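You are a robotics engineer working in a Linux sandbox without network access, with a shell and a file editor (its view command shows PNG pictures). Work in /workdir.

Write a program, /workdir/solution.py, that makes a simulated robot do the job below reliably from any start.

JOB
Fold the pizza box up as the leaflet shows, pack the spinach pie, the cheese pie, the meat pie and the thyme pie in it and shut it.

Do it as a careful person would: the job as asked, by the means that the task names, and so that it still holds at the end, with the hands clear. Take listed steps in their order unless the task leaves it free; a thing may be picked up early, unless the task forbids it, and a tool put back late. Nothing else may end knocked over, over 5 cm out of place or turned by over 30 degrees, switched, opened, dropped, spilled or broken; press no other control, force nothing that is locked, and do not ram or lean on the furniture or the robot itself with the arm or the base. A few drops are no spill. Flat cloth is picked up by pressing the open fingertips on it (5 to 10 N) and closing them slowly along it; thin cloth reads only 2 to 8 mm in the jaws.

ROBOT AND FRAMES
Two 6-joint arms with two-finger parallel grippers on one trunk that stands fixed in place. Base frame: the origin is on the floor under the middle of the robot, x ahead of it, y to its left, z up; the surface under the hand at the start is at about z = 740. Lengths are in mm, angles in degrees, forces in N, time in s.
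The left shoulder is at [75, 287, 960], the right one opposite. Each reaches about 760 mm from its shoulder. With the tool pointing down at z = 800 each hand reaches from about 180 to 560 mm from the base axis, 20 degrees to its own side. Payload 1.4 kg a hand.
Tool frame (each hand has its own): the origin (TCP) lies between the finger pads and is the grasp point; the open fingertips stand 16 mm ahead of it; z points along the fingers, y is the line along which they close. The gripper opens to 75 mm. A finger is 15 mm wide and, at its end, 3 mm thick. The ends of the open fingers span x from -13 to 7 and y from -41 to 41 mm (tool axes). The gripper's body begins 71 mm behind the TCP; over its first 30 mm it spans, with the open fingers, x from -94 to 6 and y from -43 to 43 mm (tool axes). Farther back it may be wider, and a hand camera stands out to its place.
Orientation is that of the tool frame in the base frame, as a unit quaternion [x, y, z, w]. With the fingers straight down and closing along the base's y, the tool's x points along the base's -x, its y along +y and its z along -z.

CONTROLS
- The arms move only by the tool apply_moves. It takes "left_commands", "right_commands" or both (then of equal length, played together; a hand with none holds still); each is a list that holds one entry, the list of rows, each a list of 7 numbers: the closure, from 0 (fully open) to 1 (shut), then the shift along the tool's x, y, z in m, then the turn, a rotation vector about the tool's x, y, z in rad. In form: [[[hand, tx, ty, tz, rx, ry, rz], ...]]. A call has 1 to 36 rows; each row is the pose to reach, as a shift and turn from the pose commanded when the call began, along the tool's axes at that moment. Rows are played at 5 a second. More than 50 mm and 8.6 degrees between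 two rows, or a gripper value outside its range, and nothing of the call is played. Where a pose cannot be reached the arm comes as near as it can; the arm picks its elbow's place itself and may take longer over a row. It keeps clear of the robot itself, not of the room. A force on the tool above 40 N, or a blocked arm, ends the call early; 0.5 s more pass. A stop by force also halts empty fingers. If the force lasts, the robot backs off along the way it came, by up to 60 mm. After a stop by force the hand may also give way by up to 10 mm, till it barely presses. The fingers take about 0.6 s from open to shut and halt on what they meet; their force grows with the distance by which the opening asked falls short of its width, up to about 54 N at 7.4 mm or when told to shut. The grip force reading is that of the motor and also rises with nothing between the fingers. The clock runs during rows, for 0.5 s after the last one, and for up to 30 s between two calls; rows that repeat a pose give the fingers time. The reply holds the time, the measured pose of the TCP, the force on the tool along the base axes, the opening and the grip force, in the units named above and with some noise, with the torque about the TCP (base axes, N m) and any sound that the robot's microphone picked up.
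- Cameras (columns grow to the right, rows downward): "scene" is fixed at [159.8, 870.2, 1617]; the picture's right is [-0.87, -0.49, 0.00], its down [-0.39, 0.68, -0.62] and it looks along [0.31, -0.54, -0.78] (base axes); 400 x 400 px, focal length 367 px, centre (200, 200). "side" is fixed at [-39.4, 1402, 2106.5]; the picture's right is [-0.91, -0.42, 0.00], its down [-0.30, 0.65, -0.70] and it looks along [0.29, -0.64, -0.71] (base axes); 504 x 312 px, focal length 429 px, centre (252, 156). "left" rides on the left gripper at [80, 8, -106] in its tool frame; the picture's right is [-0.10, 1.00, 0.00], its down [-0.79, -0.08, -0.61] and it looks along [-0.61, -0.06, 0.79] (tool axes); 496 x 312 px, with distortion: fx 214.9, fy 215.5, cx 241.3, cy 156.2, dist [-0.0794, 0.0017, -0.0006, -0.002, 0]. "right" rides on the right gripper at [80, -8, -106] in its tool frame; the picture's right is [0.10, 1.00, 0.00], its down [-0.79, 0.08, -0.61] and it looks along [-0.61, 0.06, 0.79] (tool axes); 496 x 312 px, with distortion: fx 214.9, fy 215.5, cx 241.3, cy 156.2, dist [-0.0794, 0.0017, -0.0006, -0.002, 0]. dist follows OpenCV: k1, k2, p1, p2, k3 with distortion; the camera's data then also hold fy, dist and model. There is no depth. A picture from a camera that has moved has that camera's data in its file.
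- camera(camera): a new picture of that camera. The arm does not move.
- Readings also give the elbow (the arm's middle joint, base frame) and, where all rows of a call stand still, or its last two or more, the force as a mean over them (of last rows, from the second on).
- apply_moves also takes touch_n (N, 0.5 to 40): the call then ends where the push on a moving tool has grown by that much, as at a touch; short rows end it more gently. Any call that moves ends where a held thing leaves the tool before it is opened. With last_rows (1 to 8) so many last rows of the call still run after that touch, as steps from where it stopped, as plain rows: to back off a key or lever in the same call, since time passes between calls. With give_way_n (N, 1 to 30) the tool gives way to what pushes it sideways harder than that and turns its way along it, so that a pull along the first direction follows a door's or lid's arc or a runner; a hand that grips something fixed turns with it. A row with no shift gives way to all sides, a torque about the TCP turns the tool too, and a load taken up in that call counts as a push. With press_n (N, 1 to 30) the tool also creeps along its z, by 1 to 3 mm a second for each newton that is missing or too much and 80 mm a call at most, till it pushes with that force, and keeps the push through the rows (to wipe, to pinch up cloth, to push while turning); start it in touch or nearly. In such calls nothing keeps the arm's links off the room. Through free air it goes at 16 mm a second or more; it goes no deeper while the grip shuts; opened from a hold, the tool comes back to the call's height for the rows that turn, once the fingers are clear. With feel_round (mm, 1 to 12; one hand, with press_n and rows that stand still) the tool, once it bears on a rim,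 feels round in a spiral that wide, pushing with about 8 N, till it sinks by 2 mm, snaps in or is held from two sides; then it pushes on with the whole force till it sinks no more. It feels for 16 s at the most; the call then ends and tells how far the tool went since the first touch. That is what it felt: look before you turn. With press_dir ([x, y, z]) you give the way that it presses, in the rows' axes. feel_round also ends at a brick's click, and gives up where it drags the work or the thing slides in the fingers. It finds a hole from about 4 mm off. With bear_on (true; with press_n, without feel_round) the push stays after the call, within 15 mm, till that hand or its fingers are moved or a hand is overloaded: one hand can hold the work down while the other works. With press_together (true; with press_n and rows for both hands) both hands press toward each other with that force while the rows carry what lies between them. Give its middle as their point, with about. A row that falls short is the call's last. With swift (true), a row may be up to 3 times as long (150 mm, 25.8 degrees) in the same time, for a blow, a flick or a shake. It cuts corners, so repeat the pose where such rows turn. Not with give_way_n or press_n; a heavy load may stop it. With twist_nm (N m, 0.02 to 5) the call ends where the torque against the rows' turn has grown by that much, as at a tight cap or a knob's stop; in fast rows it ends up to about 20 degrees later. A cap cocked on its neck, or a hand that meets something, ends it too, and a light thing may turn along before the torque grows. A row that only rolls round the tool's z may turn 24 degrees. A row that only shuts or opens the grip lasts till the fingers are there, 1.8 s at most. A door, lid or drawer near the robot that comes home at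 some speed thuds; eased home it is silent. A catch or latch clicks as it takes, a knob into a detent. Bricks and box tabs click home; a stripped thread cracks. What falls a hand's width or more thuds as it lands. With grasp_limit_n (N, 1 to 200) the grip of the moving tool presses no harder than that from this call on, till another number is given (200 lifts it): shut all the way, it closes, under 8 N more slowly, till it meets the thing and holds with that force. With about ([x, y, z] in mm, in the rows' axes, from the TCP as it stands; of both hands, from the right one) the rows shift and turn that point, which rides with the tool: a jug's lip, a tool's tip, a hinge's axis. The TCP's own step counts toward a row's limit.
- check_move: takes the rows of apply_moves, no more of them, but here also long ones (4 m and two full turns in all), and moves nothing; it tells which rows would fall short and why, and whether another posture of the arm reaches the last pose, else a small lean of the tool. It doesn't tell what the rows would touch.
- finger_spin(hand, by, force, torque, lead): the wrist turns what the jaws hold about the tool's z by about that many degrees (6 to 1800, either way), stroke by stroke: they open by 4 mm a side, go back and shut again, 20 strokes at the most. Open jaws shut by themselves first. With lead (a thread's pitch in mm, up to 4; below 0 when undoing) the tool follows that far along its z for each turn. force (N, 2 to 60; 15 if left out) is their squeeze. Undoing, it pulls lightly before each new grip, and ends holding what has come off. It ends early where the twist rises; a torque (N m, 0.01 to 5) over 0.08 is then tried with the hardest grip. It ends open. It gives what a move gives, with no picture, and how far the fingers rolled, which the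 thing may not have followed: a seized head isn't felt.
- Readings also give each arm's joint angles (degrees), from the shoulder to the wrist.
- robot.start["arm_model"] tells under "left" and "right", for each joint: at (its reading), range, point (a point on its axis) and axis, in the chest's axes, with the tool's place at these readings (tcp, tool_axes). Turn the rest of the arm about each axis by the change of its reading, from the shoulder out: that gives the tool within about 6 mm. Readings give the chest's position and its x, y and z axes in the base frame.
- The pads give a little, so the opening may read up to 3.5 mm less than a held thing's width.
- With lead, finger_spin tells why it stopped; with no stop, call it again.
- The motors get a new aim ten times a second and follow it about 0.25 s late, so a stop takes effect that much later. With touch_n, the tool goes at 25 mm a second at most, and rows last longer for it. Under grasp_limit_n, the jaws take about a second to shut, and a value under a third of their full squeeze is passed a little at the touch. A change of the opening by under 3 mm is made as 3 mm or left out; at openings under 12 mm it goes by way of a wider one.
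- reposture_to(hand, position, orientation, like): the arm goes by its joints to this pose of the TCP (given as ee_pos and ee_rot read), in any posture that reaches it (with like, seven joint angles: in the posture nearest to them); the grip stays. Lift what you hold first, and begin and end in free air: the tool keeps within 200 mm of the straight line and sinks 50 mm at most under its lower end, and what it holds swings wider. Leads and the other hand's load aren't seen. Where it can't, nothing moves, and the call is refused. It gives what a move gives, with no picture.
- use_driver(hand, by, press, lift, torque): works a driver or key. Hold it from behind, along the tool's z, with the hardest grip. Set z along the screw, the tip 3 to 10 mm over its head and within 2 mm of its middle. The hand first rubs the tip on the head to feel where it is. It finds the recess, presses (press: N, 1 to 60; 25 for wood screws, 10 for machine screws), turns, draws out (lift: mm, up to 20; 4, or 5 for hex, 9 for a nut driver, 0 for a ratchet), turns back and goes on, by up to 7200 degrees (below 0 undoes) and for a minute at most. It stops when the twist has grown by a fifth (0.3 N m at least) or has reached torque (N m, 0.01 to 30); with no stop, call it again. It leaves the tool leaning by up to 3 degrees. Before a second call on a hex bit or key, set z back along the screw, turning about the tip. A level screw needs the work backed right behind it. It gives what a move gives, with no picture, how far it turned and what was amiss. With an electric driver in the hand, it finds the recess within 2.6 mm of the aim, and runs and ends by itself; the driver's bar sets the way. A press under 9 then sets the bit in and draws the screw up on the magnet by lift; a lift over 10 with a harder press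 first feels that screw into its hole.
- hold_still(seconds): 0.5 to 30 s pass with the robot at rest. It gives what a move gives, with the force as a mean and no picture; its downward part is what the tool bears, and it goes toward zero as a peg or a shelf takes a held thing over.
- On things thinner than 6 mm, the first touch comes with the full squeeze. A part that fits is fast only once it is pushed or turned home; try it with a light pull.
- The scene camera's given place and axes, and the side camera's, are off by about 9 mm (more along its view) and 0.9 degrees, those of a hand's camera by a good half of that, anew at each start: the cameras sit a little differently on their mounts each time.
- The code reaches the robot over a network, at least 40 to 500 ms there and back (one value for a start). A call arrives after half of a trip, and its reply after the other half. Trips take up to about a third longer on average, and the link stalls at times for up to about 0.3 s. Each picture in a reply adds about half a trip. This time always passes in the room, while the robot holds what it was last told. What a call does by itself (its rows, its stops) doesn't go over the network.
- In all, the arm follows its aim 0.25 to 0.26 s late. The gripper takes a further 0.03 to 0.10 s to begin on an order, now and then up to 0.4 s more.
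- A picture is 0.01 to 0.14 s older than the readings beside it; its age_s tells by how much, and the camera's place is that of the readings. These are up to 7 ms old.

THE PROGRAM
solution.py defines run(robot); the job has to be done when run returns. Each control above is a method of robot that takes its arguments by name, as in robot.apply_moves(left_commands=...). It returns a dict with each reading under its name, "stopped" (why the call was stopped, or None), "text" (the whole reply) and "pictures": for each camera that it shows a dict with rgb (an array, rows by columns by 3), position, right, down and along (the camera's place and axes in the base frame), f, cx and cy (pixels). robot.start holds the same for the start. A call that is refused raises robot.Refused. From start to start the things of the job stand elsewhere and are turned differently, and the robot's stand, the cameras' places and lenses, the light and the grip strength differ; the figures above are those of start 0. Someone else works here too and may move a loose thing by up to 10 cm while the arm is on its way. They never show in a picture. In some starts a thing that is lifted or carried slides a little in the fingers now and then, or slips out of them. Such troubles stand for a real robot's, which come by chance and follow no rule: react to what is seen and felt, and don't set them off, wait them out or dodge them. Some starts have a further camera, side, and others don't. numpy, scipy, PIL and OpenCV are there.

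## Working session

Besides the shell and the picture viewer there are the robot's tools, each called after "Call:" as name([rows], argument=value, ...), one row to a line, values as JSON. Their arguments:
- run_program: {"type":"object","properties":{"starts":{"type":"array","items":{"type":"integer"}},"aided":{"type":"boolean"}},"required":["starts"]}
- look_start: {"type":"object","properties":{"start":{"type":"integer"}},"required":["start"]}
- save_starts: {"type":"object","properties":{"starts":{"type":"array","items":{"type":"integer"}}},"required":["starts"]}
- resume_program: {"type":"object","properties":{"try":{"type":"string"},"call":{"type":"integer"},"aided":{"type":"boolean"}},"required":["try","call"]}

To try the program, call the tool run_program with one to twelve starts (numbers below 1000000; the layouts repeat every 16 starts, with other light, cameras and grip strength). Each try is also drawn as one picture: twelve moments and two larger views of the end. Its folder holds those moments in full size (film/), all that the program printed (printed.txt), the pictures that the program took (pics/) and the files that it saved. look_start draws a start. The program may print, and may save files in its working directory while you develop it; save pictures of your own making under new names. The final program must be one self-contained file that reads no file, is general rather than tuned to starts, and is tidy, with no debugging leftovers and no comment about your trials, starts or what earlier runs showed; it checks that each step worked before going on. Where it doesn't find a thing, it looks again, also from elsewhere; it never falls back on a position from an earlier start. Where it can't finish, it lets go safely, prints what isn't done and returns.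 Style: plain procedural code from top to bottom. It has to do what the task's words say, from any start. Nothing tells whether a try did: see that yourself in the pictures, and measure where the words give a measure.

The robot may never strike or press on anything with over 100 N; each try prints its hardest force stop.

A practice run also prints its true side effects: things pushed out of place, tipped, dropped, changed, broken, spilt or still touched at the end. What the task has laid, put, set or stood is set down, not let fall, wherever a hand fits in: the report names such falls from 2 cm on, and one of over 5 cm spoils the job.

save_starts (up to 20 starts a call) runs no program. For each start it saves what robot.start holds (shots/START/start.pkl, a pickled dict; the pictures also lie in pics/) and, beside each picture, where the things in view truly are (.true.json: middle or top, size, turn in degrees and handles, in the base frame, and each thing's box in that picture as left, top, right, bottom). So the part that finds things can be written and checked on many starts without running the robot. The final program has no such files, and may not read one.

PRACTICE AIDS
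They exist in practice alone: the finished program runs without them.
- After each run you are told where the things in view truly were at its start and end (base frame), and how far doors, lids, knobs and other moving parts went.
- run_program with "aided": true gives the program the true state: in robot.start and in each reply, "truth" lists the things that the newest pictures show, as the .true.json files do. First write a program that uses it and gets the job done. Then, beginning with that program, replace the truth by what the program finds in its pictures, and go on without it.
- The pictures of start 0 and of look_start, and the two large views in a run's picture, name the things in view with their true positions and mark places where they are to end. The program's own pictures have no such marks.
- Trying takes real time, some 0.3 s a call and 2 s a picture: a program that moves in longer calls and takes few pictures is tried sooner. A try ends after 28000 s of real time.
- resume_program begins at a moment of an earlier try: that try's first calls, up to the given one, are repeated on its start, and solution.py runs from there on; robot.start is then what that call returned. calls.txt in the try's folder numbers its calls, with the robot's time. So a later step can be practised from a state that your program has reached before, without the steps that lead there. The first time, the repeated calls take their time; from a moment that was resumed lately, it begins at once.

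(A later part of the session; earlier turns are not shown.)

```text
start 54: the program ran to its end; ended at 1628 s after 1235 calls; force stops 0; side effects: pie thyme broken; picture: runs/063_start54/film.png
truly, at the start (base frame, mm): pizza box middle [338.0, 367.0, 741.0], turned 17.0 degrees; spinach pie middle [380.0, -98.0, 754.0], turned 47.0 degrees; pizza box inside top [338.0, 368.0, 743.0], turned 17.0 degrees; cheese pie middle [380.0, 18.0, 753.0], turned -141.0 degrees; meat pie middle [441.0, -48.0, 753.0], turned 38.0 degrees; thyme pie middle [323.0, -35.0, 753.0], turned 51.0 degrees; pizza box left front ear middle [258.0, 209.0, 741.0], turned to -0.0 degrees (shut 90.0, open 0.0); pizza box front wall middle [376.0, 244.0, 741.0], turned to -0.0 degrees (shut 90.0, open 0.0); pizza box wall top middle [385.0, 215.0, 741.0], turned to -0.0 degrees (shut 90.0, open 0.0); pizza box inner wall middle [393.0, 187.0, 741.0], turned to -0.0 degrees (shut 90.0, open 0.0); pizza box left side middle [221.0, 331.0, 741.0], turned to 0.0 degrees (shut 90.0, open 0.0); red tin middle [410.0, -680.0, 760.0], turned -96.0 degrees; pizza box right front ear middle [493.0, 281.0, 741.0], turned to -0.0 degrees (shut 90.0, open 0.0); pizza box right side middle [456.0, 403.0, 741.0], turned to 0.0 degrees (shut 90.0, open 0.0); pizza box left back ear middle [184.0, 453.0, 741.0], turned to 0.0 degrees (shut 90.0, open 0.0); pizza box back wall middle [301.0, 489.0, 741.0], turned to -0.0 degrees (shut 90.0, open 0.0)
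truly, at the end (base frame, mm): pizza box middle [381.0, 226.0, 741.0], turned 8.0 degrees; spinach pie middle [405.0, 263.0, 753.0], turned 57.0 degrees; pizza box inside top [381.0, 228.0, 743.0], turned 8.0 degrees; cheese pie middle [334.0, 255.0, 752.0], turned -102.0 degrees; meat pie middle [415.0, 190.0, 752.0], turned 52.0 degrees; thyme pie middle [344.0, 183.0, 752.0], turned 90.0 degrees; pizza box back wall middle [368.0, 328.0, 768.0], turned to 87.7 degrees (shut 90.0, open 0.0); pizza box left back ear middle [302.0, 315.0, 768.0], turned to 89.5 degrees (shut 90.0, open 0.0); pizza box right back ear middle [435.0, 333.0, 768.0], turned to 89.5 degrees (shut 90.0, open 0.0); pizza box lid middle [380.0, 233.0, 793.0], turned to 93.4 degrees (shut 90.0, open 0.0); pizza box left lid wing middle [289.0, 218.0, 772.0], turned to 90.0 degrees (shut 90.0, open 0.0); pizza box left side middle [286.0, 214.0, 768.0], turned to 90.3 degrees (shut 90.0, open 0.0); pizza box right lid wing middle [472.0, 242.0, 772.0], turned to 88.1 degrees (shut 90.0, open 0.0); pizza box right side middle [477.0, 239.0, 768.0], turned to 89.7 degrees (shut 90.0, open 0.0); pizza box wall top middle [394.0, 129.0, 795.0], turned to 89.0 degrees (shut 90.0, open 0.0); pizza box lid flap middle [393.0, 137.0, 769.0], turned to 86.4 degrees (shut 90.0, open 0.0)
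truly, parts that move: pizza box left front ear turns from 90 (shut) to 0 (open) degrees: -0 at the start, -9.5 to 145.1 on the way, 89.6 at the end; pizza box front wall turns from 90 (shut) to 0 (open) degrees: -0 at the start, -0.1 to 90.5 on the way, 89.5 at the end; pizza box wall top turns from 90 (shut) to 0 (open) degrees: -0 at the start, -0.3 to 98.1 on the way, 89 at the end; pizza box inner wall turns from 90 (shut) to 0 (open) degrees: -0 at the start, -0 to 110.4 on the way, 90.2 at the end; pizza box left side turns from 90 (shut) to 0 (open) degrees: 0 at the start, 0 to 140.6 on the way, 90.3 at the end; pizza box right front ear turns from 90 (shut) to 0 (open) degrees: -0 at the start, -34.7 to 145.8 on the way, 89.6 at the end; pizza box right side turns from 90 (shut) to 0 (open) degrees: 0 at the start, 0 to 149.7 on the way, 89.7 at the end; pizza box left back ear turns from 90 (shut) to 0 (open) degrees: 0 at the start, -9.8 to 145.1 on the way, 89.5 at the end
0 1 2 3 4 5 6 7 8 9 10

start 59: the program ran to its end; ended at 1856 s after 1260 calls; force stops 0; side effects: none; picture: runs/063_start59/film.png
truly, at the start (base frame, mm): pizza box middle [491.0, 208.0, 741.0], turned 3.0 degrees; spinach pie middle [532.0, -212.0, 754.0], turned 84.0 degrees; pizza box inside top [491.0, 210.0, 743.0], turned 3.0 degrees; cheese pie middle [462.0, -120.0, 753.0], turned -104.0 degrees; meat pie middle [551.0, -135.0, 753.0], turned 75.0 degrees; thyme pie middle [449.0, -197.0, 753.0], turned 88.0 degrees; pizza box left side middle [368.0, 201.0, 741.0], turned to 0.0 degrees (shut 90.0, open 0.0); pizza box left front ear middle [376.0, 73.0, 741.0], turned to -0.0 degrees (shut 90.0, open 0.0); pizza box left back ear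 middle [361.0, 328.0, 741.0], turned to 0.0 degrees (shut 90.0, open 0.0); pizza box front wall middle [499.0, 80.0, 741.0], turned to -0.0 degrees (shut 90.0, open 0.0); pizza box wall top middle [501.0, 50.0, 741.0], turned to -0.0 degrees (shut 90.0, open 0.0); small baking tin middle [500.0, -166.0, 746.0], turned 80.0 degrees; pizza box inner wall middle [502.0, 21.0, 741.0], turned to 0.0 degrees (shut 90.0, open 0.0); pizza box back wall middle [484.0, 336.0, 741.0], turned to -0.0 degrees (shut 90.0, open 0.0); pizza box right side middle [614.0, 215.0, 741.0], turned to 0.0 degrees (shut 90.0, open 0.0); pizza box left lid wing middle [363.0, 456.0, 741.0], turned to 0.0 degrees (shut 90.0, open 0.0)
truly, at the end (base frame, mm): pizza box middle [398.0, 119.0, 741.0], turned 6.0 degrees; spinach pie middle [426.0, 157.0, 753.0], turned 56.0 degrees; pizza box inside top [398.0, 121.0, 743.0], turned 6.0 degrees; cheese pie middle [351.0, 148.0, 752.0], turned -83.0 degrees; thyme pie middle [360.0, 77.0, 752.0], turned 109.0 degrees; pizza box back wall middle [387.0, 221.0, 768.0], turned to 87.6 degrees (shut 90.0, open 0.0); pizza box left back ear middle [321.0, 210.0, 768.0], turned to 89.5 degrees (shut 90.0, open 0.0); pizza box right back ear middle [455.0, 224.0, 768.0], turned to 89.5 degrees (shut 90.0, open 0.0); pizza box lid middle [397.0, 126.0, 793.0], turned to 92.9 degrees (shut 90.0, open 0.0); small baking tin middle [500.0, -170.0, 746.0], turned 79.0 degrees; pizza box left lid wing middle [306.0, 113.0, 772.0], turned to 90.1 degrees (shut 90.0, open 0.0); pizza box left side middle [302.0, 109.0, 768.0], turned to 89.6 degrees (shut 90.0, open 0.0); pizza box right lid wing middle [490.0, 133.0, 772.0], turned to 88.1 degrees (shut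 90.0, open 0.0); pizza box right side middle [494.0, 129.0, 768.0], turned to 89.6 degrees (shut 90.0, open 0.0); red tin middle [460.0, -730.0, 760.0], turned -96.0 degrees; pizza box wall top middle [408.0, 21.0, 795.0], turned to 85.3 degrees (shut 90.0, open 0.0)
truly, parts that move: pizza box left side turns from 90 (shut) to 0 (open) degrees: 0 at the start, 0 to 118.6 on the way, 89.6 at the end; pizza box left front ear turns from 90 (shut) to 0 (open) degrees: -0 at the start, -1 to 145.1 on the way, 89.6 at the end; pizza box left back ear turns from 90 (shut) to 0 (open) degrees: 0 at the start, -0.3 to 144.3 on the way, 89.5 at the end; pizza box front wall turns from 90 (shut) to 0 (open) degrees: -0 at the start, -1.5 to 90.5 on the way, 89.5 at the end; pizza box wall top turns from 90 (shut) to 0 (open) degrees: -0 at the start, -0.3 to 97.4 on the way, 85.3 at the end; pizza box inner wall turns from 90 (shut) to 0 (open) degrees: 0 at the start, 0 to 107.8 on the way, 93.9 at the end; pizza box back wall turns from 90 (shut) to 0 (open) degrees: -0 at the start, -1.2 to 87.6 on the way, 87.6 at the end; pizza box right side turns from 90 (shut) to 0 (open) degrees: 0 at the start, 0 to 148.8 on the way, 89.6 at the end
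0 1 2 3 4 5 6 7 8 9 10

start 62: the program ran to its end; ended at 1440 s after 1287 calls; force stops 4, the hardest at 43 N; side effects: none; picture: runs/063_start62/film.png
truly, at the start (base frame, mm): pizza box middle [477.0, 48.0, 741.0], turned 11.0 degrees; spinach pie middle [433.0, -307.0, 754.0], turned -36.0 degrees; pizza box inside top [477.0, 49.0, 743.0], turned 11.0 degrees; cheese pie middle [547.0, -293.0, 753.0], turned 136.0 degrees; meat pie middle [489.0, -361.0, 753.0], turned -45.0 degrees; thyme pie middle [488.0, -242.0, 753.0], turned -32.0 degrees; pizza box left side middle [356.0, 25.0, 741.0], turned to 0.0 degrees (shut 90.0, open 0.0); pizza box left front ear middle [380.0, -100.0, 741.0], turned to -0.0 degrees (shut 90.0, open 0.0); small baking tin middle [488.0, -302.0, 746.0], turned -40.0 degrees; pizza box left back ear middle [333.0, 150.0, 741.0], turned to 0.0 degrees (shut 90.0, open 0.0); pizza box front wall middle [501.0, -78.0, 741.0], turned to -0.0 degrees (shut 90.0, open 0.0); pizza box inner wall middle [512.0, -137.0, 741.0], turned to 0.0 degrees (shut 90.0, open 0.0); pizza box wall top middle [506.0, -108.0, 741.0], turned to -0.0 degrees (shut 90.0, open 0.0); pizza box back wall middle [453.0, 174.0, 741.0], turned to -0.0 degrees (shut 90.0, open 0.0); pizza box left lid wing middle [319.0, 277.0, 741.0], turned to 0.0 degrees (shut 90.0, open 0.0); pizza box right side middle [598.0, 70.0, 741.0], turned to 0.0 degrees (shut 90.0, open 0.0)
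truly, at the end (base frame, mm): pizza box middle [396.0, 20.0, 741.0], turned 8.0 degrees; spinach pie middle [420.0, 61.0, 753.0], turned 54.0 degrees; pizza box inside top [396.0, 22.0, 743.0], turned 8.0 degrees; cheese pie middle [350.0, 54.0, 752.0], turned -172.0 degrees; meat pie middle [433.0, -8.0, 752.0], turned 53.0 degrees; thyme pie middle [360.0, -20.0, 752.0], turned 21.0 degrees; pizza box lid flap middle [359.0, 286.0, 925.0], turned to 80.5 degrees (shut 90.0, open 0.0); pizza box lid middle [367.0, 232.0, 838.0], turned to 14.7 degrees (shut 90.0, open 0.0); pizza box right lid wing middle [464.0, 233.0, 855.0], turned to 76.8 degrees (shut 90.0, open 0.0); pizza box left lid wing middle [277.0, 207.0, 856.0], turned to 89.2 degrees (shut 90.0, open 0.0); small baking tin middle [489.0, -302.0, 746.0], turned -40.0 degrees; pizza box back wall middle [379.0, 143.0, 755.0], turned to 31.2 degrees (shut 90.0, open 0.0); pizza box wall top middle [410.0, -78.0, 795.0], turned to 85.7 degrees (shut 90.0, open 0.0); pizza box right back ear middle [449.0, 128.0, 769.0], turned to 86.5 degrees (shut 90.0, open 0.0); pizza box left back ear middle [316.0, 110.0, 768.0], turned to 86.0 degrees (shut 90.0, open 0.0); pizza box front wall middle [410.0, -81.0, 768.0], turned to 89.5 degrees (shut 90.0, open 0.0)
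truly, parts that move: pizza box left side turns from 90 (shut) to 0 (open) degrees: 0 at the start, 0 to 139.6 on the way, 89.8 at the end; pizza box left front ear turns from 90 (shut) to 0 (open) degrees: -0 at the start, -7.5 to 145.3 on the way, 89.6 at the end; pizza box left back ear turns from 90 (shut) to 0 (open) degrees: 0 at the start, -7.7 to 144.9 on the way, 86 at the end; pizza box front wall turns from 90 (shut) to 0 (open) degrees: -0 at the start, -0.6 to 90.5 on the way, 89.5 at the end; pizza box inner wall turns from 90 (shut) to 0 (open) degrees: 0 at the start, -0.1 to 110.8 on the way, 93.5 at the end; pizza box wall top turns from 90 (shut) to 0 (open) degrees: -0 at the start, -0.3 to 97.4 on the way, 85.7 at the end; pizza box back wall turns from 90 (shut) to 0 (open) degrees: -0 at the start, -0.9 to 90.9 on the way, 31.2 at the end; pizza box left lid wing turns from 90 (shut) to 0 (open) degrees: 0 at the start, 0 to 156.1 on the way, 89.2 at the end
0 1 2 3 4 5 6 7 F(the lid is not shut) 8 9 10

start 63: the program ran to its end; ended at 1363 s after 1230 calls; force stops 0; side effects: none; picture: runs/063_start63/film.png
truly, at the start (base frame, mm): pizza box middle [445.0, 303.0, 741.0], turned 9.0 degrees; spinach pie middle [423.0, -107.0, 754.0], turned -16.0 degrees; pizza box inside top [444.0, 304.0, 743.0], turned 9.0 degrees; cheese pie middle [525.0, -54.0, 753.0], turned 156.0 degrees; meat pie middle [495.0, -139.0, 753.0], turned -25.0 degrees; thyme pie middle [452.0, -28.0, 753.0], turned -12.0 degrees; pizza box left side middle [323.0, 283.0, 741.0], turned to 0.0 degrees (shut 90.0, open 0.0); pizza box left front ear middle [344.0, 157.0, 741.0], turned to -0.0 degrees (shut 90.0, open 0.0); pizza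 box front wall middle [465.0, 176.0, 741.0], turned to -0.0 degrees (shut 90.0, open 0.0); pizza box wall top middle [470.0, 146.0, 741.0], turned to -0.0 degrees (shut 90.0, open 0.0); pizza box inner wall middle [475.0, 117.0, 741.0], turned to 0.0 degrees (shut 90.0, open 0.0); pizza box left back ear middle [303.0, 409.0, 741.0], turned to 0.0 degrees (shut 90.0, open 0.0); pizza box back wall middle [424.0, 429.0, 741.0], turned to -0.0 degrees (shut 90.0, open 0.0); pizza box right side middle [566.0, 322.0, 741.0], turned to 0.0 degrees (shut 90.0, open 0.0); pizza box right front ear middle [587.0, 196.0, 741.0], turned to -0.0 degrees (shut 90.0, open 0.0); red tin middle [510.0, -680.0, 760.0], turned -96.0 degrees
truly, at the end (base frame, mm): pizza box middle [388.0, 172.0, 741.0], turned 8.0 degrees; spinach pie middle [410.0, 209.0, 753.0], turned 53.0 degrees; pizza box inside top [388.0, 173.0, 743.0], turned 8.0 degrees; cheese pie middle [339.0, 200.0, 752.0], turned -165.0 degrees; meat pie middle [423.0, 139.0, 752.0], turned 52.0 degrees; thyme pie middle [352.0, 131.0, 752.0], turned 27.0 degrees; pizza box back wall middle [374.0, 274.0, 768.0], turned to 87.7 degrees (shut 90.0, open 0.0); pizza box left back ear middle [308.0, 260.0, 768.0], turned to 89.5 degrees (shut 90.0, open 0.0); pizza box right back ear middle [441.0, 278.0, 768.0], turned to 89.5 degrees (shut 90.0, open 0.0); pizza box lid middle [387.0, 179.0, 792.0], turned to 93.7 degrees (shut 90.0, open 0.0); pizza box left lid wing middle [296.0, 163.0, 771.0], turned to 89.5 degrees (shut 90.0, open 0.0); pizza box left side middle [292.0, 159.0, 768.0], turned to 89.9 degrees (shut 90.0, open 0.0); pizza box right lid wing middle [479.0, 188.0, 771.0], turned to 88.1 degrees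 (shut 90.0, open 0.0); pizza box right side middle [483.0, 185.0, 768.0], turned to 90.0 degrees (shut 90.0, open 0.0); pizza box wall top middle [401.0, 74.0, 794.0], turned to 94.2 degrees (shut 90.0, open 0.0); pizza box lid flap middle [400.0, 82.0, 768.0], turned to 86.1 degrees (shut 90.0, open 0.0)
truly, parts that move: pizza box left side turns from 90 (shut) to 0 (open) degrees: 0 at the start, 0 to 136.9 on the way, 89.9 at the end; pizza box left front ear turns from 90 (shut) to 0 (open) degrees: -0 at the start, -3.5 to 145.3 on the way, 89.6 at the end; pizza box front wall turns from 90 (shut) to 0 (open) degrees: -0 at the start, -1 to 90.5 on the way, 89.5 at the end; pizza box wall top turns from 90 (shut) to 0 (open) degrees: -0 at the start, -0.2 to 97.5 on the way, 94.2 at the end; pizza box inner wall turns from 90 (shut) to 0 (open) degrees: 0 at the start, 0 to 110 on the way, 85 at the end; pizza box left back ear turns from 90 (shut) to 0 (open) degrees: 0 at the start, -3.6 to 145.4 on the way, 89.5 at the end; pizza box back wall turns from 90 (shut) to 0 (open) degrees: -0 at the start, -2 to 87.7 on the way, 87.7 at the end; pizza box right side turns from 90 (shut) to 0 (open) degrees: 0 at the start, 0 to 151.8 on the way, 90 at the end
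0 1 2 3 4 5 6 7 8 9 10

start 48: the program ran to its end; ended at 1202 s after 867 calls; force stops 1, the hardest at 40 N; side effects: none; picture: runs/063_start48/film.png
truly, at the start (base frame, mm): pizza box middle [440.0, 317.0, 741.0], turned 1.0 degrees; spinach pie middle [497.0, -156.0, 754.0], turned -17.0 degrees; pizza box inside top [440.0, 318.0, 743.0], turned 1.0 degrees; cheese pie middle [600.0, -104.0, 753.0], turned 155.0 degrees; meat pie middle [568.0, -188.0, 753.0], turned -26.0 degrees; thyme pie middle [527.0, -76.0, 753.0], turned -13.0 degrees; pizza box left front ear middle [319.0, 187.0, 741.0], turned to -0.0 degrees (shut 90.0, open 0.0); pizza box inner wall middle [443.0, 129.0, 741.0], turned to 0.0 degrees (shut 90.0, open 0.0); pizza box wall top middle [443.0, 159.0, 741.0], turned to -0.0 degrees (shut 90.0, open 0.0); pizza box front wall middle [442.0, 188.0, 741.0], turned to -0.0 degrees (shut 90.0, open 0.0); pizza box left side middle [317.0, 315.0, 741.0], turned to 0.0 degrees (shut 90.0, open 0.0); red tin middle [510.0, -680.0, 760.0], turned -96.0 degrees; pizza box right front ear middle [565.0, 191.0, 741.0], turned to -0.0 degrees (shut 90.0, open 0.0); pizza box right side middle [563.0, 319.0, 741.0], turned to 0.0 degrees (shut 90.0, open 0.0); pizza box left back ear middle [315.0, 442.0, 741.0], turned to 0.0 degrees (shut 90.0, open 0.0); green tin middle [400.0, -850.0, 760.0], turned -87.0 degrees
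truly, at the end (base frame, mm): pizza box middle [393.0, 173.0, 742.0], turned 11.0 degrees; spinach pie middle [495.0, -156.0, 754.0], turned -18.0 degrees; pizza box inside top [393.0, 175.0, 743.0], turned 11.0 degrees; cheese pie middle [599.0, -106.0, 753.0], turned 155.0 degrees; meat pie middle [567.0, -188.0, 753.0], turned -27.0 degrees; thyme pie middle [527.0, -77.0, 753.0], turned -13.0 degrees; pizza box lid middle [347.0, 420.0, 741.0], turned to 0.1 degrees (shut 90.0, open 0.0); pizza box left back ear middle [298.0, 258.0, 777.0], turned to 85.9 degrees (shut 90.0, open 0.0); pizza box left lid wing middle [235.0, 403.0, 742.0], turned to 0.0 degrees (shut 90.0, open 0.0); pizza box right lid wing middle [457.0, 445.0, 742.0], turned to 0.4 degrees (shut 90.0, open 0.0); pizza box back wall middle [369.0, 299.0, 742.0], turned to -0.1 degrees (shut 90.0, open 0.0); pizza box right back ear middle [441.0, 285.0, 769.0], turned to 85.2 degrees (shut 90.0, open 0.0); pizza box lid flap middle [325.0, 537.0, 742.0], turned to 0.1 degrees (shut 90.0, open 0.0); pizza box right side middle [488.0, 191.0, 768.0], turned to 88.8 degrees (shut 90.0, open 0.0); pizza box left side middle [289.0, 154.0, 767.0], turned to 69.7 degrees (shut 90.0, open 0.0); small baking tin middle [547.0, -133.0, 746.0], turned -22.0 degrees
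truly, parts that move: pizza box left front ear turns from 90 (shut) to 0 (open) degrees: -0 at the start, -2.5 to 157.8 on the way, 89.6 at the end; pizza box inner wall turns from 90 (shut) to 0 (open) degrees: 0 at the start, 0 to 131.7 on the way, 75.8 at the end; pizza box wall top turns from 90 (shut) to 0 (open) degrees: -0 at the start, -4.2 to 73.2 on the way, 23.3 at the end; pizza box front wall turns from 90 (shut) to 0 (open) degrees: -0 at the start, -2 to 90.8 on the way, 30.1 at the end; pizza box left side turns from 90 (shut) to 0 (open) degrees: 0 at the start, 0 to 119.7 on the way, 69.7 at the end; pizza box right front ear turns from 90 (shut) to 0 (open) degrees: -0 at the start, -30.7 to 145.3 on the way, 86.4 at the end; pizza box right side turns from 90 (shut) to 0 (open) degrees: 0 at the start, 0 to 148.7 on the way, 88.8 at the end; pizza box left back ear turns from 90 (shut) to 0 (open) degrees: 0 at the start, 0 to 145.3 on the way, 85.9 at the end
0 1 2 3 F(the front wall does not stay rolled over) F(the front wall does not stay rolled over) F(the front wall does not stay rolled over) F(the front wall does not stay rolled over) 9

start 49: the program ran to its end; ended at 1623 s after 1479 calls; force stops 2, the hardest at 42 N; side effects: none; picture: runs/063_start49/film.png
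truly, at the start (base frame, mm): pizza box middle [502.0, 288.0, 741.0], turned 18.0 degrees; spinach pie middle [506.0, -128.0, 754.0], turned 96.0 degrees; pizza box inside top [502.0, 289.0, 743.0], turned 18.0 degrees; cheese pie middle [418.0, -53.0, 753.0], turned -92.0 degrees; meat pie middle [508.0, -49.0, 753.0], turned 87.0 degrees; thyme pie middle [421.0, -130.0, 753.0], turned 100.0 degrees; pizza box left side middle [385.0, 249.0, 741.0], turned to 0.0 degrees (shut 90.0, open 0.0); pizza box left back ear middle [345.0, 370.0, 741.0], turned to 0.0 degrees (shut 90.0, open 0.0); pizza box left front ear middle [425.0, 128.0, 741.0], turned to -0.0 degrees (shut 90.0, open 0.0); pizza box back wall middle [462.0, 409.0, 741.0], turned to -0.0 degrees (shut 90.0, open 0.0); pizza box front wall middle [542.0, 166.0, 741.0], turned to -0.0 degrees (shut 90.0, open 0.0); red tin middle [510.0, -730.0, 760.0], turned -96.0 degrees; pizza box wall top middle [552.0, 137.0, 741.0], turned to -0.0 degrees (shut 90.0, open 0.0); pizza box left lid wing middle [315.0, 494.0, 741.0], turned to 0.0 degrees (shut 90.0, open 0.0); pizza box inner wall middle [561.0, 110.0, 741.0], turned to 0.0 degrees (shut 90.0, open 0.0); pizza box lid middle [423.0, 526.0, 741.0], turned to 0.0 degrees (shut 90.0, open 0.0)
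truly, at the end (base frame, mm): pizza box middle [412.0, 131.0, 741.0], turned 2.0 degrees; spinach pie middle [440.0, 168.0, 753.0], turned 51.0 degrees; pizza box inside top [412.0, 133.0, 743.0], turned 2.0 degrees; cheese pie middle [367.0, 171.0, 752.0], turned -86.0 degrees; meat pie middle [446.0, 91.0, 752.0], turned 52.0 degrees; thyme pie middle [373.0, 89.0, 752.0], turned 102.0 degrees; pizza box lid flap middle [401.0, 400.0, 926.0], turned to 79.4 degrees (shut 90.0, open 0.0); pizza box left lid wing middle [312.0, 329.0, 856.0], turned to 89.6 degrees (shut 90.0, open 0.0); pizza box lid middle [403.0, 346.0, 838.0], turned to 14.6 degrees (shut 90.0, open 0.0); pizza box right lid wing middle [501.0, 338.0, 855.0], turned to 75.1 degrees (shut 90.0, open 0.0); pizza box back wall middle [407.0, 256.0, 755.0], turned to 31.2 degrees (shut 90.0, open 0.0); pizza box left back ear middle [341.0, 229.0, 768.0], turned to 85.8 degrees (shut 90.0, open 0.0); pizza box right back ear middle [476.0, 234.0, 769.0], turned to 86.4 degrees (shut 90.0, open 0.0); pizza box left side middle [315.0, 127.0, 768.0], turned to 89.6 degrees (shut 90.0, open 0.0); pizza box right side middle [509.0, 135.0, 768.0], turned to 89.0 degrees (shut 90.0, open 0.0); small baking tin middle [484.0, -89.0, 746.0], turned 92.0 degrees
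truly, parts that move: pizza box left side turns from 90 (shut) to 0 (open) degrees: 0 at the start, 0 to 137.1 on the way, 89.6 at the end; pizza box left back ear turns from 90 (shut) to 0 (open) degrees: 0 at the start, -3.9 to 144.6 on the way, 85.8 at the end; pizza box left front ear turns from 90 (shut) to 0 (open) degrees: -0 at the start, -3.8 to 145.3 on the way, 89.6 at the end; pizza box back wall turns from 90 (shut) to 0 (open) degrees: -0 at the start, -1.2 to 90.8 on the way, 31.2 at the end; pizza box front wall turns from 90 (shut) to 0 (open) degrees: -0 at the start, -0.2 to 90.5 on the way, 89.5 at the end; pizza box wall top turns from 90 (shut) to 0 (open) degrees: -0 at the start, -0.3 to 97.8 on the way, 85.7 at the end; pizza box left lid wing turns from 90 (shut) to 0 (open) degrees: 0 at the start, 0 to 155.1 on the way, 89.6 at the end; pizza box inner wall turns from 90 (shut) to 0 (open) degrees: 0 at the start, 0 to 110.4 on the way, 93.5 at the end
0 1 2 3 4 5 6 7 F(the lid is not shut) 8 9 10

start 55: the program ran to its end; ended at 1365 s after 1181 calls; force stops 0; side effects: none; picture: runs/063_start55/film.png
truly, at the start (base frame, mm): pizza box middle [378.0, 158.0, 741.0], turned -20.0 degrees; spinach pie middle [419.0, -172.0, 754.0], turned -114.0 degrees; pizza box inside top [378.0, 160.0, 743.0], turned -20.0 degrees; cheese pie middle [457.0, -281.0, 753.0], turned 58.0 degrees; meat pie middle [377.0, -238.0, 753.0], turned -123.0 degrees; thyme pie middle [494.0, -212.0, 753.0], turned -110.0 degrees; pizza box left front ear middle [219.0, 79.0, 741.0], turned to -0.0 degrees (shut 90.0, open 0.0); pizza box front wall middle [335.0, 37.0, 741.0], turned to -0.0 degrees (shut 90.0, open 0.0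); pizza box wall top middle [325.0, 9.0, 741.0], turned to -0.0 degrees (shut 90.0, open 0.0); pizza box inner wall middle [315.0, -19.0, 741.0], turned to 0.0 degrees (shut 90.0, open 0.0); small baking tin middle [436.0, -225.0, 746.0], turned -118.0 degrees; pizza box left side middle [262.0, 199.0, 741.0], turned to 0.0 degrees (shut 90.0, open 0.0); pizza box right front ear middle [451.0, -4.0, 741.0], turned to -0.0 degrees (shut 90.0, open 0.0); pizza box right side middle [494.0, 117.0, 741.0], turned to 0.0 degrees (shut 90.0, open 0.0); pizza box left back ear middle [305.0, 319.0, 741.0], turned to 0.0 degrees (shut 90.0, open 0.0); pizza box back wall middle [421.0, 279.0, 741.0], turned to -0.0 degrees (shut 90.0, open 0.0)
truly, at the end (base frame, mm): pizza box middle [387.0, 123.0, 741.0], turned 6.0 degrees; spinach pie middle [413.0, 161.0, 753.0], turned -129.0 degrees; pizza box inside top [387.0, 125.0, 743.0], turned 6.0 degrees; cheese pie middle [346.0, 156.0, 752.0], turned 95.0 degrees; meat pie middle [377.0, -238.0, 753.0], turned -123.0 degrees; thyme pie middle [493.0, -213.0, 753.0], turned -110.0 degrees; pizza box lid flap middle [353.0, 434.0, 873.0], turned to 85.3 degrees (shut 90.0, open 0.0); pizza box lid middle [362.0, 357.0, 810.0], turned to -1.5 degrees (shut 90.0, open 0.0); pizza box left lid wing middle [271.0, 341.0, 830.0], turned to 89.4 degrees (shut 90.0, open 0.0); pizza box right lid wing middle [455.0, 361.0, 830.0], turned to 86.4 degrees (shut 90.0, open 0.0); pizza box back wall middle [373.0, 248.0, 754.0], turned to 28.0 degrees (shut 90.0, open 0.0); small baking tin middle [435.0, -225.0, 746.0], turned -118.0 degrees; pizza box left back ear middle [309.0, 216.0, 768.0], turned to 86.2 degrees (shut 90.0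, open 0.0); pizza box right back ear middle [443.0, 230.0, 769.0], turned to 86.3 degrees (shut 90.0, open 0.0); pizza box left side middle [291.0, 113.0, 768.0], turned to 90.2 degrees (shut 90.0, open 0.0); pizza box right side middle [483.0, 134.0, 768.0], turned to 89.0 degrees (shut 90.0, open 0.0)
truly, parts that move: pizza box left front ear turns from 90 (shut) to 0 (open) degrees: -0 at the start, -8.6 to 145.1 on the way, 89.6 at the end; pizza box front wall turns from 90 (shut) to 0 (open) degrees: -0 at the start, -0.7 to 90.5 on the way, 89.5 at the end; pizza box wall top turns from 90 (shut) to 0 (open) degrees: -0 at the start, -0.2 to 97.3 on the way, 86.3 at the end; pizza box inner wall turns from 90 (shut) to 0 (open) degrees: 0 at the start, 0 to 102.6 on the way, 92.9 at the end; pizza box left side turns from 90 (shut) to 0 (open) degrees: 0 at the start, 0 to 140.2 on the way, 90.2 at the end; pizza box right front ear turns from 90 (shut) to 0 (open) degrees: -0 at the start, -16.7 to 145.6 on the way, 89.6 at the end; pizza box right side turns from 90 (shut) to 0 (open) degrees: 0 at the start, 0 to 145 on the way, 89 at the end; pizza box left back ear turns from 90 (shut) to 0 (open) degrees: 0 at the start, -8.8 to 145.2 on the way, 86.2 at the end
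0 1 2 3 4 5 6 F(the meat pie is out of reach) F(the meat pie does not get into the box) F(the meat pie is out of reach) F(the meat pie is out of reach) 9

start 57: the program ran to its end; ended at 963 s after 649 calls; force stops 0; side effects: none; picture: runs/063_start57/film.png
truly, at the start (base frame, mm): pizza box middle [359.0, 180.0, 741.0], turned 1.0 degrees; spinach pie middle [542.0, -238.0, 754.0], turned 141.0 degrees; pizza box inside top [359.0, 182.0, 743.0], turned 1.0 degrees; cheese pie middle [427.0, -247.0, 753.0], turned -47.0 degrees; meat pie middle [489.0, -181.0, 753.0], turned 132.0 degrees; thyme pie middle [484.0, -300.0, 753.0], turned 145.0 degrees; pizza box left front ear middle [237.0, 51.0, 741.0], turned to -0.0 degrees (shut 90.0, open 0.0); pizza box front wall middle [360.0, 52.0, 741.0], turned to -0.0 degrees (shut 90.0, open 0.0); pizza box wall top middle [361.0, 22.0, 741.0], turned to -0.0 degrees (shut 90.0, open 0.0); pizza box inner wall middle [361.0, -7.0, 741.0], turned to 0.0 degrees (shut 90.0, open 0.0); pizza box left side middle [236.0, 179.0, 741.0], turned to 0.0 degrees (shut 90.0, open 0.0); small baking tin middle [486.0, -241.0, 746.0], turned 137.0 degrees; pizza box right front ear middle [483.0, 54.0, 741.0], turned to -0.0 degrees (shut 90.0, open 0.0); pizza box right side middle [482.0, 181.0, 741.0], turned to 0.0 degrees (shut 90.0, open 0.0); pizza box left back ear middle [235.0, 307.0, 741.0], turned to 0.0 degrees (shut 90.0, open 0.0); pizza box back wall middle [358.0, 308.0, 741.0], turned to -0.0 degrees (shut 90.0, open 0.0)
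truly, at the end (base frame, mm): pizza box middle [374.0, 88.0, 741.0], turned 9.0 degrees; spinach pie middle [542.0, -238.0, 754.0], turned 141.0 degrees; pizza box inside top [374.0, 90.0, 743.0], turned 9.0 degrees; cheese pie middle [427.0, -247.0, 753.0], turned -47.0 degrees; meat pie middle [489.0, -181.0, 753.0], turned 132.0 degrees; thyme pie middle [484.0, -300.0, 753.0], turned 145.0 degrees; pizza box lid flap middle [314.0, 453.0, 742.0], turned to 0.0 degrees (shut 90.0, open 0.0); pizza box lid middle [333.0, 336.0, 742.0], turned to -0.0 degrees (shut 90.0, open 0.0); pizza box right lid wing middle [444.0, 358.0, 742.0], turned to 0.7 degrees (shut 90.0, open 0.0); pizza box left lid wing middle [221.0, 321.0, 742.0], turned to 1.4 degrees (shut 90.0, open 0.0); pizza box back wall middle [353.0, 215.0, 742.0], turned to 0.0 degrees (shut 90.0, open 0.0); pizza box right back ear middle [425.0, 199.0, 769.0], turned to 84.7 degrees (shut 90.0, open 0.0); small baking tin middle [486.0, -241.0, 746.0], turned 137.0 degrees; pizza box left back ear middle [288.0, 176.0, 772.0], turned to 86.2 degrees (shut 90.0, open 0.0); pizza box wall top middle [396.0, -46.0, 786.0], turned to 14.2 degrees (shut 90.0, open 0.0); pizza box right side middle [470.0, 104.0, 768.0], turned to 88.9 degrees (shut 90.0, open 0.0)
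truly, parts that move: pizza box left front ear turns from 90 (shut) to 0 (open) degrees: -0 at the start, -5.8 to 145.3 on the way, 86.8 at the end; pizza box front wall turns from 90 (shut) to 0 (open) degrees: -0 at the start, -1.1 to 90.6 on the way, 51.9 at the end; pizza box wall top turns from 90 (shut) to 0 (open) degrees: -0 at the start, -11 to 75.7 on the way, 14.2 at the end; pizza box inner wall turns from 90 (shut) to 0 (open) degrees: 0 at the start, 0 to 138.6 on the way, 79.5 at the end; pizza box left side turns from 90 (shut) to 0 (open) degrees: 0 at the start, 0 to 138.5 on the way, 82.7 at the end; pizza box right front ear turns from 90 (shut) to 0 (open) degrees: -0 at the start, -30.7 to 155.4 on the way, 93.1 at the end; pizza box right side turns from 90 (shut) to 0 (open) degrees: 0 at the start, 0 to 148.7 on the way, 88.9 at the end; pizza box left back ear turns from 90 (shut) to 0 (open) degrees: 0 at the start, -6 to 145.2 on the way, 86.2 at the end
0 1 2 3 F(the front wall does not stay rolled over) F(the front wall is out of reach) F(the front wall does not stay rolled over) F(the front wall does not stay rolled over) 9

start 60: the program ran to its end; ended at 1369 s after 1142 calls; force stops 5, the hardest at 44 N; side effects: none; picture: runs/063_start60/film.png
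truly, at the start (base frame, mm): pizza box middle [424.0, 150.0, 741.0], turned 8.0 degrees; spinach pie middle [377.0, -192.0, 754.0], turned -163.0 degrees; pizza box inside top [423.0, 152.0, 743.0], turned 8.0 degrees; cheese pie middle [320.0, -292.0, 753.0], turned 9.0 degrees; meat pie middle [300.0, -205.0, 753.0], turned -172.0 degrees; thyme pie middle [396.0, -275.0, 753.0], turned -159.0 degrees; pizza box left front ear middle [320.0, 7.0, 741.0], turned to -0.0 degrees (shut 90.0, open 0.0); pizza box left side middle [302.0, 133.0, 741.0], turned to 0.0 degrees (shut 90.0, open 0.0); small baking tin middle [348.0, -240.0, 746.0], turned -167.0 degrees; pizza box front wall middle [442.0, 23.0, 741.0], turned to -0.0 degrees (shut 90.0, open 0.0); pizza box wall top middle [446.0, -6.0, 741.0], turned to -0.0 degrees (shut 90.0, open 0.0); pizza box inner wall middle [450.0, -35.0, 741.0], turned to 0.0 degrees (shut 90.0, open 0.0); pizza box left back ear middle [284.0, 259.0, 741.0], turned to 0.0 degrees (shut 90.0, open 0.0); pizza box back wall middle [406.0, 277.0, 741.0], turned to -0.0 degrees (shut 90.0, open 0.0); pizza box right front ear middle [563.0, 41.0, 741.0], turned to -0.0 degrees (shut 90.0, open 0.0); pizza box right side middle [546.0, 167.0, 741.0], turned to 0.0 degrees (shut 90.0, open 0.0)
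truly, at the end (base frame, mm): pizza box middle [377.0, 6.0, 741.0], turned 8.0 degrees; spinach pie middle [402.0, 50.0, 753.0], turned -131.0 degrees; pizza box inside top [376.0, 8.0, 743.0], turned 8.0 degrees; cheese pie middle [333.0, 41.0, 752.0], turned 61.0 degrees; meat pie middle [415.0, -19.0, 752.0], turned -127.0 degrees; thyme pie middle [343.0, -31.0, 752.0], turned -105.0 degrees; pizza box lid flap middle [343.0, 238.0, 948.0], turned to 85.9 degrees (shut 90.0, open 0.0); pizza box lid middle [348.0, 201.0, 854.0], turned to 17.5 degrees (shut 90.0, open 0.0); pizza box right lid wing middle [446.0, 201.0, 869.0], turned to 76.2 degrees (shut 90.0, open 0.0); pizza box left lid wing middle [259.0, 173.0, 869.0], turned to 89.4 degrees (shut 90.0, open 0.0); small baking tin middle [348.0, -240.0, 746.0], turned -167.0 degrees; pizza box wall top middle [391.0, -92.0, 795.0], turned to 87.1 degrees (shut 90.0, open 0.0); pizza box back wall middle [359.0, 127.0, 758.0], turned to 38.2 degrees (shut 90.0, open 0.0); pizza box front wall middle [391.0, -95.0, 768.0], turned to 89.5 degrees (shut 90.0, open 0.0); pizza box inner wall middle [390.0, -88.0, 769.0], turned to 92.1 degrees (shut 90.0, open 0.0); pizza box right back ear middle [429.0, 115.0, 769.0], turned to 86.5 degrees (shut 90.0, open 0.0)
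truly, parts that move: pizza box left front ear turns from 90 (shut) to 0 (open) degrees: -0 at the start, -6.8 to 145.4 on the way, 89.6 at the end; pizza box left side turns from 90 (shut) to 0 (open) degrees: 0 at the start, 0 to 139.3 on the way, 89.8 at the end; pizza box front wall turns from 90 (shut) to 0 (open) degrees: -0 at the start, -0.2 to 90.5 on the way, 89.5 at the end; pizza box wall top turns from 90 (shut) to 0 (open) degrees: -0 at the start, -0.3 to 97.6 on the way, 87.1 at the end; pizza box inner wall turns from 90 (shut) to 0 (open) degrees: 0 at the start, 0 to 101.5 on the way, 92.1 at the end; pizza box left back ear turns from 90 (shut) to 0 (open) degrees: 0 at the start, -7.1 to 145.1 on the way, 86.2 at the end; pizza box back wall turns from 90 (shut) to 0 (open) degrees: -0 at the start, -1.2 to 90.5 on the way, 38.2 at the end; pizza box right front ear turns from 90 (shut) to 0 (open) degrees: -0 at the start, -31.3 to 145.5 on the way, 89.6 at the end
0 1 2 3 4 5 6 7 F(the lid is not shut) F(the front wall is out of reach) F(the front wall is out of reach) F(the front wall is out of reach) 9
```

```bash
cd /workdir && grep -n "== kept" runs/063_start53/log.txt && awk '/== kept .* 7 t=/{f=1} f' runs/063_start53/log.txt | cut -c1-220 | head -90
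```

```text
2:== kept 22 0 t=27
5:== kept 41 1 t=50
15:== kept 280 2 t=334
23:== kept 412 3 t=530
30:== kept 463 down
44:== kept 526 4 t=684
55:== kept 822 5 t=1024
59:== kept 858 6 t=1082
88:== kept 1052 7 t=1306
92:== kept 1077 rests
102:== kept 1110 failed
110:== kept 1141 rests
116:== kept 1175 8 t=1465
119:== kept 1179 9 t=1468
122:== kept 1185 10 t=1476
== kept 1052 7 t=1306
guard (0, 1, 62, 10)
   #1075 row 5 (left hand): the force on the tool passed its limit at 41 N (the readings are from after the stop)
#1077 lid 73.5 (28, 20) tip [ 10.2   1.7 140.2] lag [ 9 49 38] F [-2 12 28] op 0.0 T: 
== kept 1077 rests
#1085 poked tip [  0.9 -85.9  78.3] lag [-1  1  5] F [ 1 -1  1] op 0.0 T: 
#1091 lid in tip [  9.7   0.1 135.5] lag [ 9 52 50] F [-2 15 34] op 0.0 T: 
   #1095 row 2 (left hand): the force on the tool passed its limit at 40 N (the readings are from after the stop)
#1095 lid 90 tip [ 11.7   8.  145. ] lag [0 0 0] F [0 0 1] op 0.0 T: 
   #1097 row 19 (left hand): the force on the tool passed its limit at 42 N (the readings are from after the stop)
   #1099 row 18 (left hand): the force on the tool passed its limit at 41 N (the readings are from after the stop)
   fit ('scene',) 0.09/0 0.09/-469 0.11/4593 0.13/-6075 0.12/-13998 0.13/-13805 0.57/29056 0.53/30209 0.97/43177 0.57/28371 0.97/43158 0.97/43164
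Could not shut the lid: the lid is not shut.
FAILED the lid is not shut ['shut_box']
== kept 1110 failed
   fit ('scene', 'left') 0.49/0 0.49/-218 0.49/-225
#1117 backed off est [395.3  -4.6  10.2] fs=91 ns=92 ffe=87 nfe=87 fbe=86 nbe=86 front=91 top=84 inner=95 back=70 lid=30 fw=79 nw=90 flap=86 sh 0.49
      T:  |
   fit ('scene',) 0.54/0 0.54/3482 0.54/3450 0.55/3507
   fit ('right',) 0.47/0 0.49/-70 0.49/-59 0.22/-23243
guard (0, 1, 62, 10)
#1141 lid 73.5 (28, 20) tip [  0.1 -50.3 102.4] lag [ 1  2 -1] F [-2  1 -1] op 0.0 T: 
== kept 1141 rests
#1149 poked tip [ -0.  -86.1  76.5] lag [ 0 -2  1] F [1 0 0] op 0.0 T: 
#1155 lid in tip [  1.  -55.1  86.3] lag [2 2 0] F [1 0 0] op 0.0 T: 
#1159 lid 90 tip [ -3.5 -49.9  48.7] lag [0 0 1] F [0 0 0] op 0.0 T: 
#1175 shut the lid est [392.2   5.5  10.4] fs=91 ns=92 ffe=87 nfe=87 fbe=86 nbe=85 front=91 top=84 inner=95 back=88 lid=89 fw=79 nw=90 flap=86 sh 0.77
      T:  |
== kept 1175 8 t=1465
#1179 put the tray back est [392.2   5.5  10.4] fs=91 ns=92 ffe=87 nfe=87 fbe=86 nbe=85 front=91 top=84 inner=95 back=88 lid=89 fw=79 nw=90 flap=86 sh 0.77
      T:  |
== kept 1179 9 t=1468
#1185 keep the lid shut est [392.    5.1  10.2] fs=91 ns=92 ffe=87 nfe=87 fbe=86 nbe=85 front=91 top=84 inner=95 back=88 lid=89 fw=79 nw=90 flap=86 sh 0.79
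      T:  |
== kept 1185 10 t=1476
The box is folded, packed and shut.
```

```bash
cd /workdir && grep -n "^def " src/50_steps.py && sed -n '/^def raise_back/,$p' src/50_steps.py
```

```text
3:def level(point, height):
7:def heading(job):
11:def at(job, u, v, height):
15:def supposing(job, views, changes):
26:def observe(job, *cameras, views=(), guesses=()):
42:def recheck(job, hand, guesses=()):
49:def unsettle(job, shift, swing):
55:def view_from(job, hand, target, distance, roll=0, least_lean=0):
70:def facing(job, hand):
76:def survey(job, *spots, way=None, distance=250, guesses=()):
88:def park(job, hand):
92:def calibrate(job, hand, sights):
103:def felt_height(job, hand, local, height):
113:def touch_down(job, hand, p, R, opening, height):
126:def tap(job, hand, spot):
142:def feel_table_edge(job):
167:def hinge(job, name, along):
175:def rising(out, degrees):
179:def jaws(out, side, tilt, inner_tip, opening):
185:def flap_site(job, name, tilts, overhang, last_pose):
206:def pinning_site(job, name, tilts, inset, gap):
215:def clamping_site(job, name, tilts):
223:def straddle(job, site, spare, wide):
242:def pinned(job, site, tilt, gap, newtons, slant, share=0.0):
248:def pin(job, site, tilt, gap, newtons, slant, share, opening):
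254:def leave(job, site, tilt, gap):
261:def pinch_flap(job, site, inset):
286:def fork_pose(site, depth, angle, tilt):
294:def grip_depth(job, name):
298:def press_flap(job, site, radius):
315:def stand_flap(job, site):
343:def rest_angle(bend):
348:def raise_flap(job, name, least, place=None):
375:def room_at(job, place):
381:def support_at(job, place, needs):
387:def best_place(job, wish, needs):
400:def wall_grip(place, u, v, side, rise, lean=0):
406:def shift_box(job, wish, needs=()):
446:def hold_box(job, hand, spots, way, leans, newtons, height=3):
470:def facing_from(job, hand, u, v):
476:def let_go(job, hand, hold):
483:def ear_grip(job, name, style, angle, rise):
492:def fold_ear(job, name, bend=146):
528:def toward(degrees):
533:def stage(tip, force, tilt, opening):
538:def lifting_stage(front):
547:def leaning_stage(tip, force, tilt):
552:def between(a, b):
557:def rolling_pose(job, style, stage, back=0.0):
567:def clamp_side(job):
592:def arch_stage(outer_tip, push):
597:def get_under(job, style, first, hold):
611:def roll_through(job, style, stages):
620:def roll_front(job, hold):
656:def latch_front(job, style):
684:def lid_point(job, back, lid, local):
691:def raise_back(job):
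726:def poking_pose(job, style, inward, height):
735:def guard_front(job):
752:def shut_lid(job, guard):
804:def look_at_lid(job):
def raise_back(job):
    """Takes the lid by a wing and swings it up till the back wall stands."""
    hand = "left"

    def top(style):
        return min(92, style[2][1] + 70)

    def grip(style, angle, rise=0.0):
        name, v, leans = style
        R = heading(job) @ turn((1, 0, 0), np.interp(angle, (0, top(style)), leans)) @ tool_axes(-UP, (1, 0, 0))
        return lid_point(job, angle, 0, (PANELS[name][1][0], v, 19)) - R @ (TIP + (0, 0, rise)), R

    def poses_of(style):
        return [(*grip(style, angle, rise), 40) for angle, rise in ((0, 50), (0, 0), (45, 0), (top(style), 0), (44, 55))]

    styles = [(name, v, (first, last)) for last in (26, 20, 14, 7, 0) for first in (-12, 0)
              for name in ("near wing", "far wing") for v in (270, 245)]
    style = choose(job, hand, styles, poses_of, 5)
    if style is None:
        raise Failed("the lid's wings are out of reach")
    travel(job, hand, *grip(style, 0, 50), 40)
    recheck(job, hand)
    follow(job, hand, [(*grip(style, 0), 40)], grasp_limit_n=20)
    follow(job, hand, [(*grip(style, 0), 0)], rest=6)
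    if not 0.8 < opening_of(job, hand) < 6:
        raise Failed("the left hand does not find the lid's wing")
    follow(job, hand, [(*grip(style, angle), 0) for angle in np.linspace(0, top(style), 19)], speed=18, spin=6, rest=45)
    TELL(job, 'back 90 %s' % (style,), hand, 'back lid fw nw flap')
    follow(job, hand, [(*grip(style, angle), 0) for angle in np.linspace(top(style), 44, 9)], speed=18, spin=6)
    follow(job, hand, [(*grip(style, 44), 30)], rest=3)
    follow(job, hand, [(*grip(style, 44, 55), 30)], speed=14)
    loosen(job, CREASE["back"], 6, 30)
    loosen(job, CREASE["lid"], 4, -1)


def poking_pose(job, style, inward, height):
    """The right hand's shut fingers, pointing into the box, with their end at a place from the front crease."""
    along, side, lean, swing = style
    crease, out = hinge(job, "front", along)
    ahead = turn(UP, -swing) @ -out
    R = tool_axes(rising(ahead, lean - 90), side * rising(ahead, lean))
    return crease - inward * out + height * UP - R @ TIP, R


def guard_front(job):
    """Sets the right fingertips before the front wall, so that the box can't slide away."""
    styles = [(0, side, lean, swing) for lean in (62, 55) for swing in (10, 25) for side in (1, -1)]
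    style = choose(job, "right", styles, lambda style: [(*poking_pose(job, style, *place), 0) for place in
                                                        ((-40, 85), (-4, 42), (22, 61))], 12)
    if style is None:
        raise Failed("the front wall is out of reach")
    travel(job, "right", *poking_pose(job, style, -40, 85), 0)
    recheck(job, "right")
    follow(job, "right", [(*poking_pose(job, style, -14, 42), 0)], grasp_limit_n=200)
    settle(job, "right", *poking_pose(job, style, -14, 42), 0, within=1.5)
    aim, axes = aimed_pose(job, "right")
    follow(job, "right", [(aim + 9 * heading(job)[:, 1], axes, 0)], speed=5)
    LOGP('guard', style)
    return style


def shut_lid(job, guard):
    """Pushes the lid over from behind with the fingertips, tucks its flap in and presses it home."""
    hand = "left"
    start = job.x[CREASE["back"]], min(job.x[CREASE["lid"]], 60)

    def push(style, back, lid, off=0.0):
        out, lean = np.array(style) * np.interp(lid, (35, 72), (1, 0.4))
        behind = heading(job)[:, 1]
        R = heading(job) @ turn((0, 1, 0), -out) @ turn((1, 0, 0), -lean) @ tool_axes(-UP, (0, 1, 0))
        slope = max(back + lid, 105 - lean)
        edge = lid_point(job, back, lid, (0, 349.7, -HALF_CARD))
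        across = np.interp(slope, (90, 150), (3.5, 1.5)) * rising(behind, slope - 90) + off * behind
        return edge - np.interp(lid, (20, 75), (25, 36)) * rising(behind, slope) + across - R @ TIP, R

    def pressed(lid, newtons):
        p, R = push(style, 90, lid)
        return (*bearing(job, hand, p, R, -newtons * UP, p + R @ TIP), 0)

    first = list(np.linspace(start, (90, max(6, start[1])), 10))
    first += [(90, lid) for lid in (*range(14, 70, 6), 73.5) if lid > start[1]]
    style = choose(job, hand, [(out, lean) for lean in (20, 12) for out in (28, 40)],
                   lambda style: [(*push(style, *angles, 25), 0) for angles in first[:1]])
    if style is None:
        raise Failed("the lid is out of reach")
    p, R = push(style, *start, 25)
    travel(job, hand, p + 70 * UP, R, 0)
    follow(job, hand, [(p, R, 0)], grasp_limit_n=200)
    follow(job, hand, [(*push(style, *angles), 0) for angles in first], speed=14)
    settle(job, hand, *push(style, 90, 73.5), 0, within=1.5)
    TELL(job, 'lid 73.5 %s' % (style,), hand, 'back lid fw nw flap ns fs')
    keep(job, 'rests')
    follow(job, "right", [(*poking_pose(job, guard, *place), 0) for place in ((-12, 42), (-12, 74))], speed=8)
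    settle(job, "right", *poking_pose(job, guard, -12, 74), 0, within=1.5)
    nudge(job, "right", 27 * heading(job)[:, 1])
    settle(job, "right", *poking_pose(job, guard, 15, 74), 0, tries=1, within=2)
    TELL(job, 'poked', 'right', 'back lid flap')
    nudge(job, hand, push(style, 90, 76)[0] - push(style, 90, 73.5)[0])
    nudge(job, "right", -9 * UP - 2 * heading(job)[:, 1])
    nudge(job, hand, push(style, 90, 80)[0] - push(style, 90, 76)[0])
    TELL(job, 'lid in', hand, 'back lid flap')
    follow(job, "right", [(*poking_pose(job, guard, *place), 0) for place in ((-15, 66), (-50, 85))], speed=8)
    follow(job, hand, [pressed(lid, 3) for lid in (85, 88, 90)], speed=4)
    TELL(job, 'lid 90', hand, 'back lid fw nw flap')
    follow(job, hand, [pressed(90, 9)], speed=5, rest=65)
    p, R = push(style, 90, 90)
    follow(job, hand, [(p + 8 * UP, R, 0)], speed=5)
    follow(job, hand, [(p + 80 * UP, R, 0)])
    loosen(job, CREASE["back"], 2, 88)
    loosen(job, CREASE["lid"], 3, 91)
    unsettle(job, 4, 1)


def look_at_lid(job):
    """Looks at the box from well above it. Tells if the lid is down."""
    back, lid = CREASE["back"], CREASE["lid"]
    loosen(job, back, 1)
    loosen(job, lid, 3)
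    survey(job, (0, 0), way=0, distance=360, guesses=[[(back, 6, a), (lid, 8, b)] for a, b in ((85, 72), (70, 45))])
    park(job, "left")
    return job.x[back] + job.x[lid] > 176.5
```

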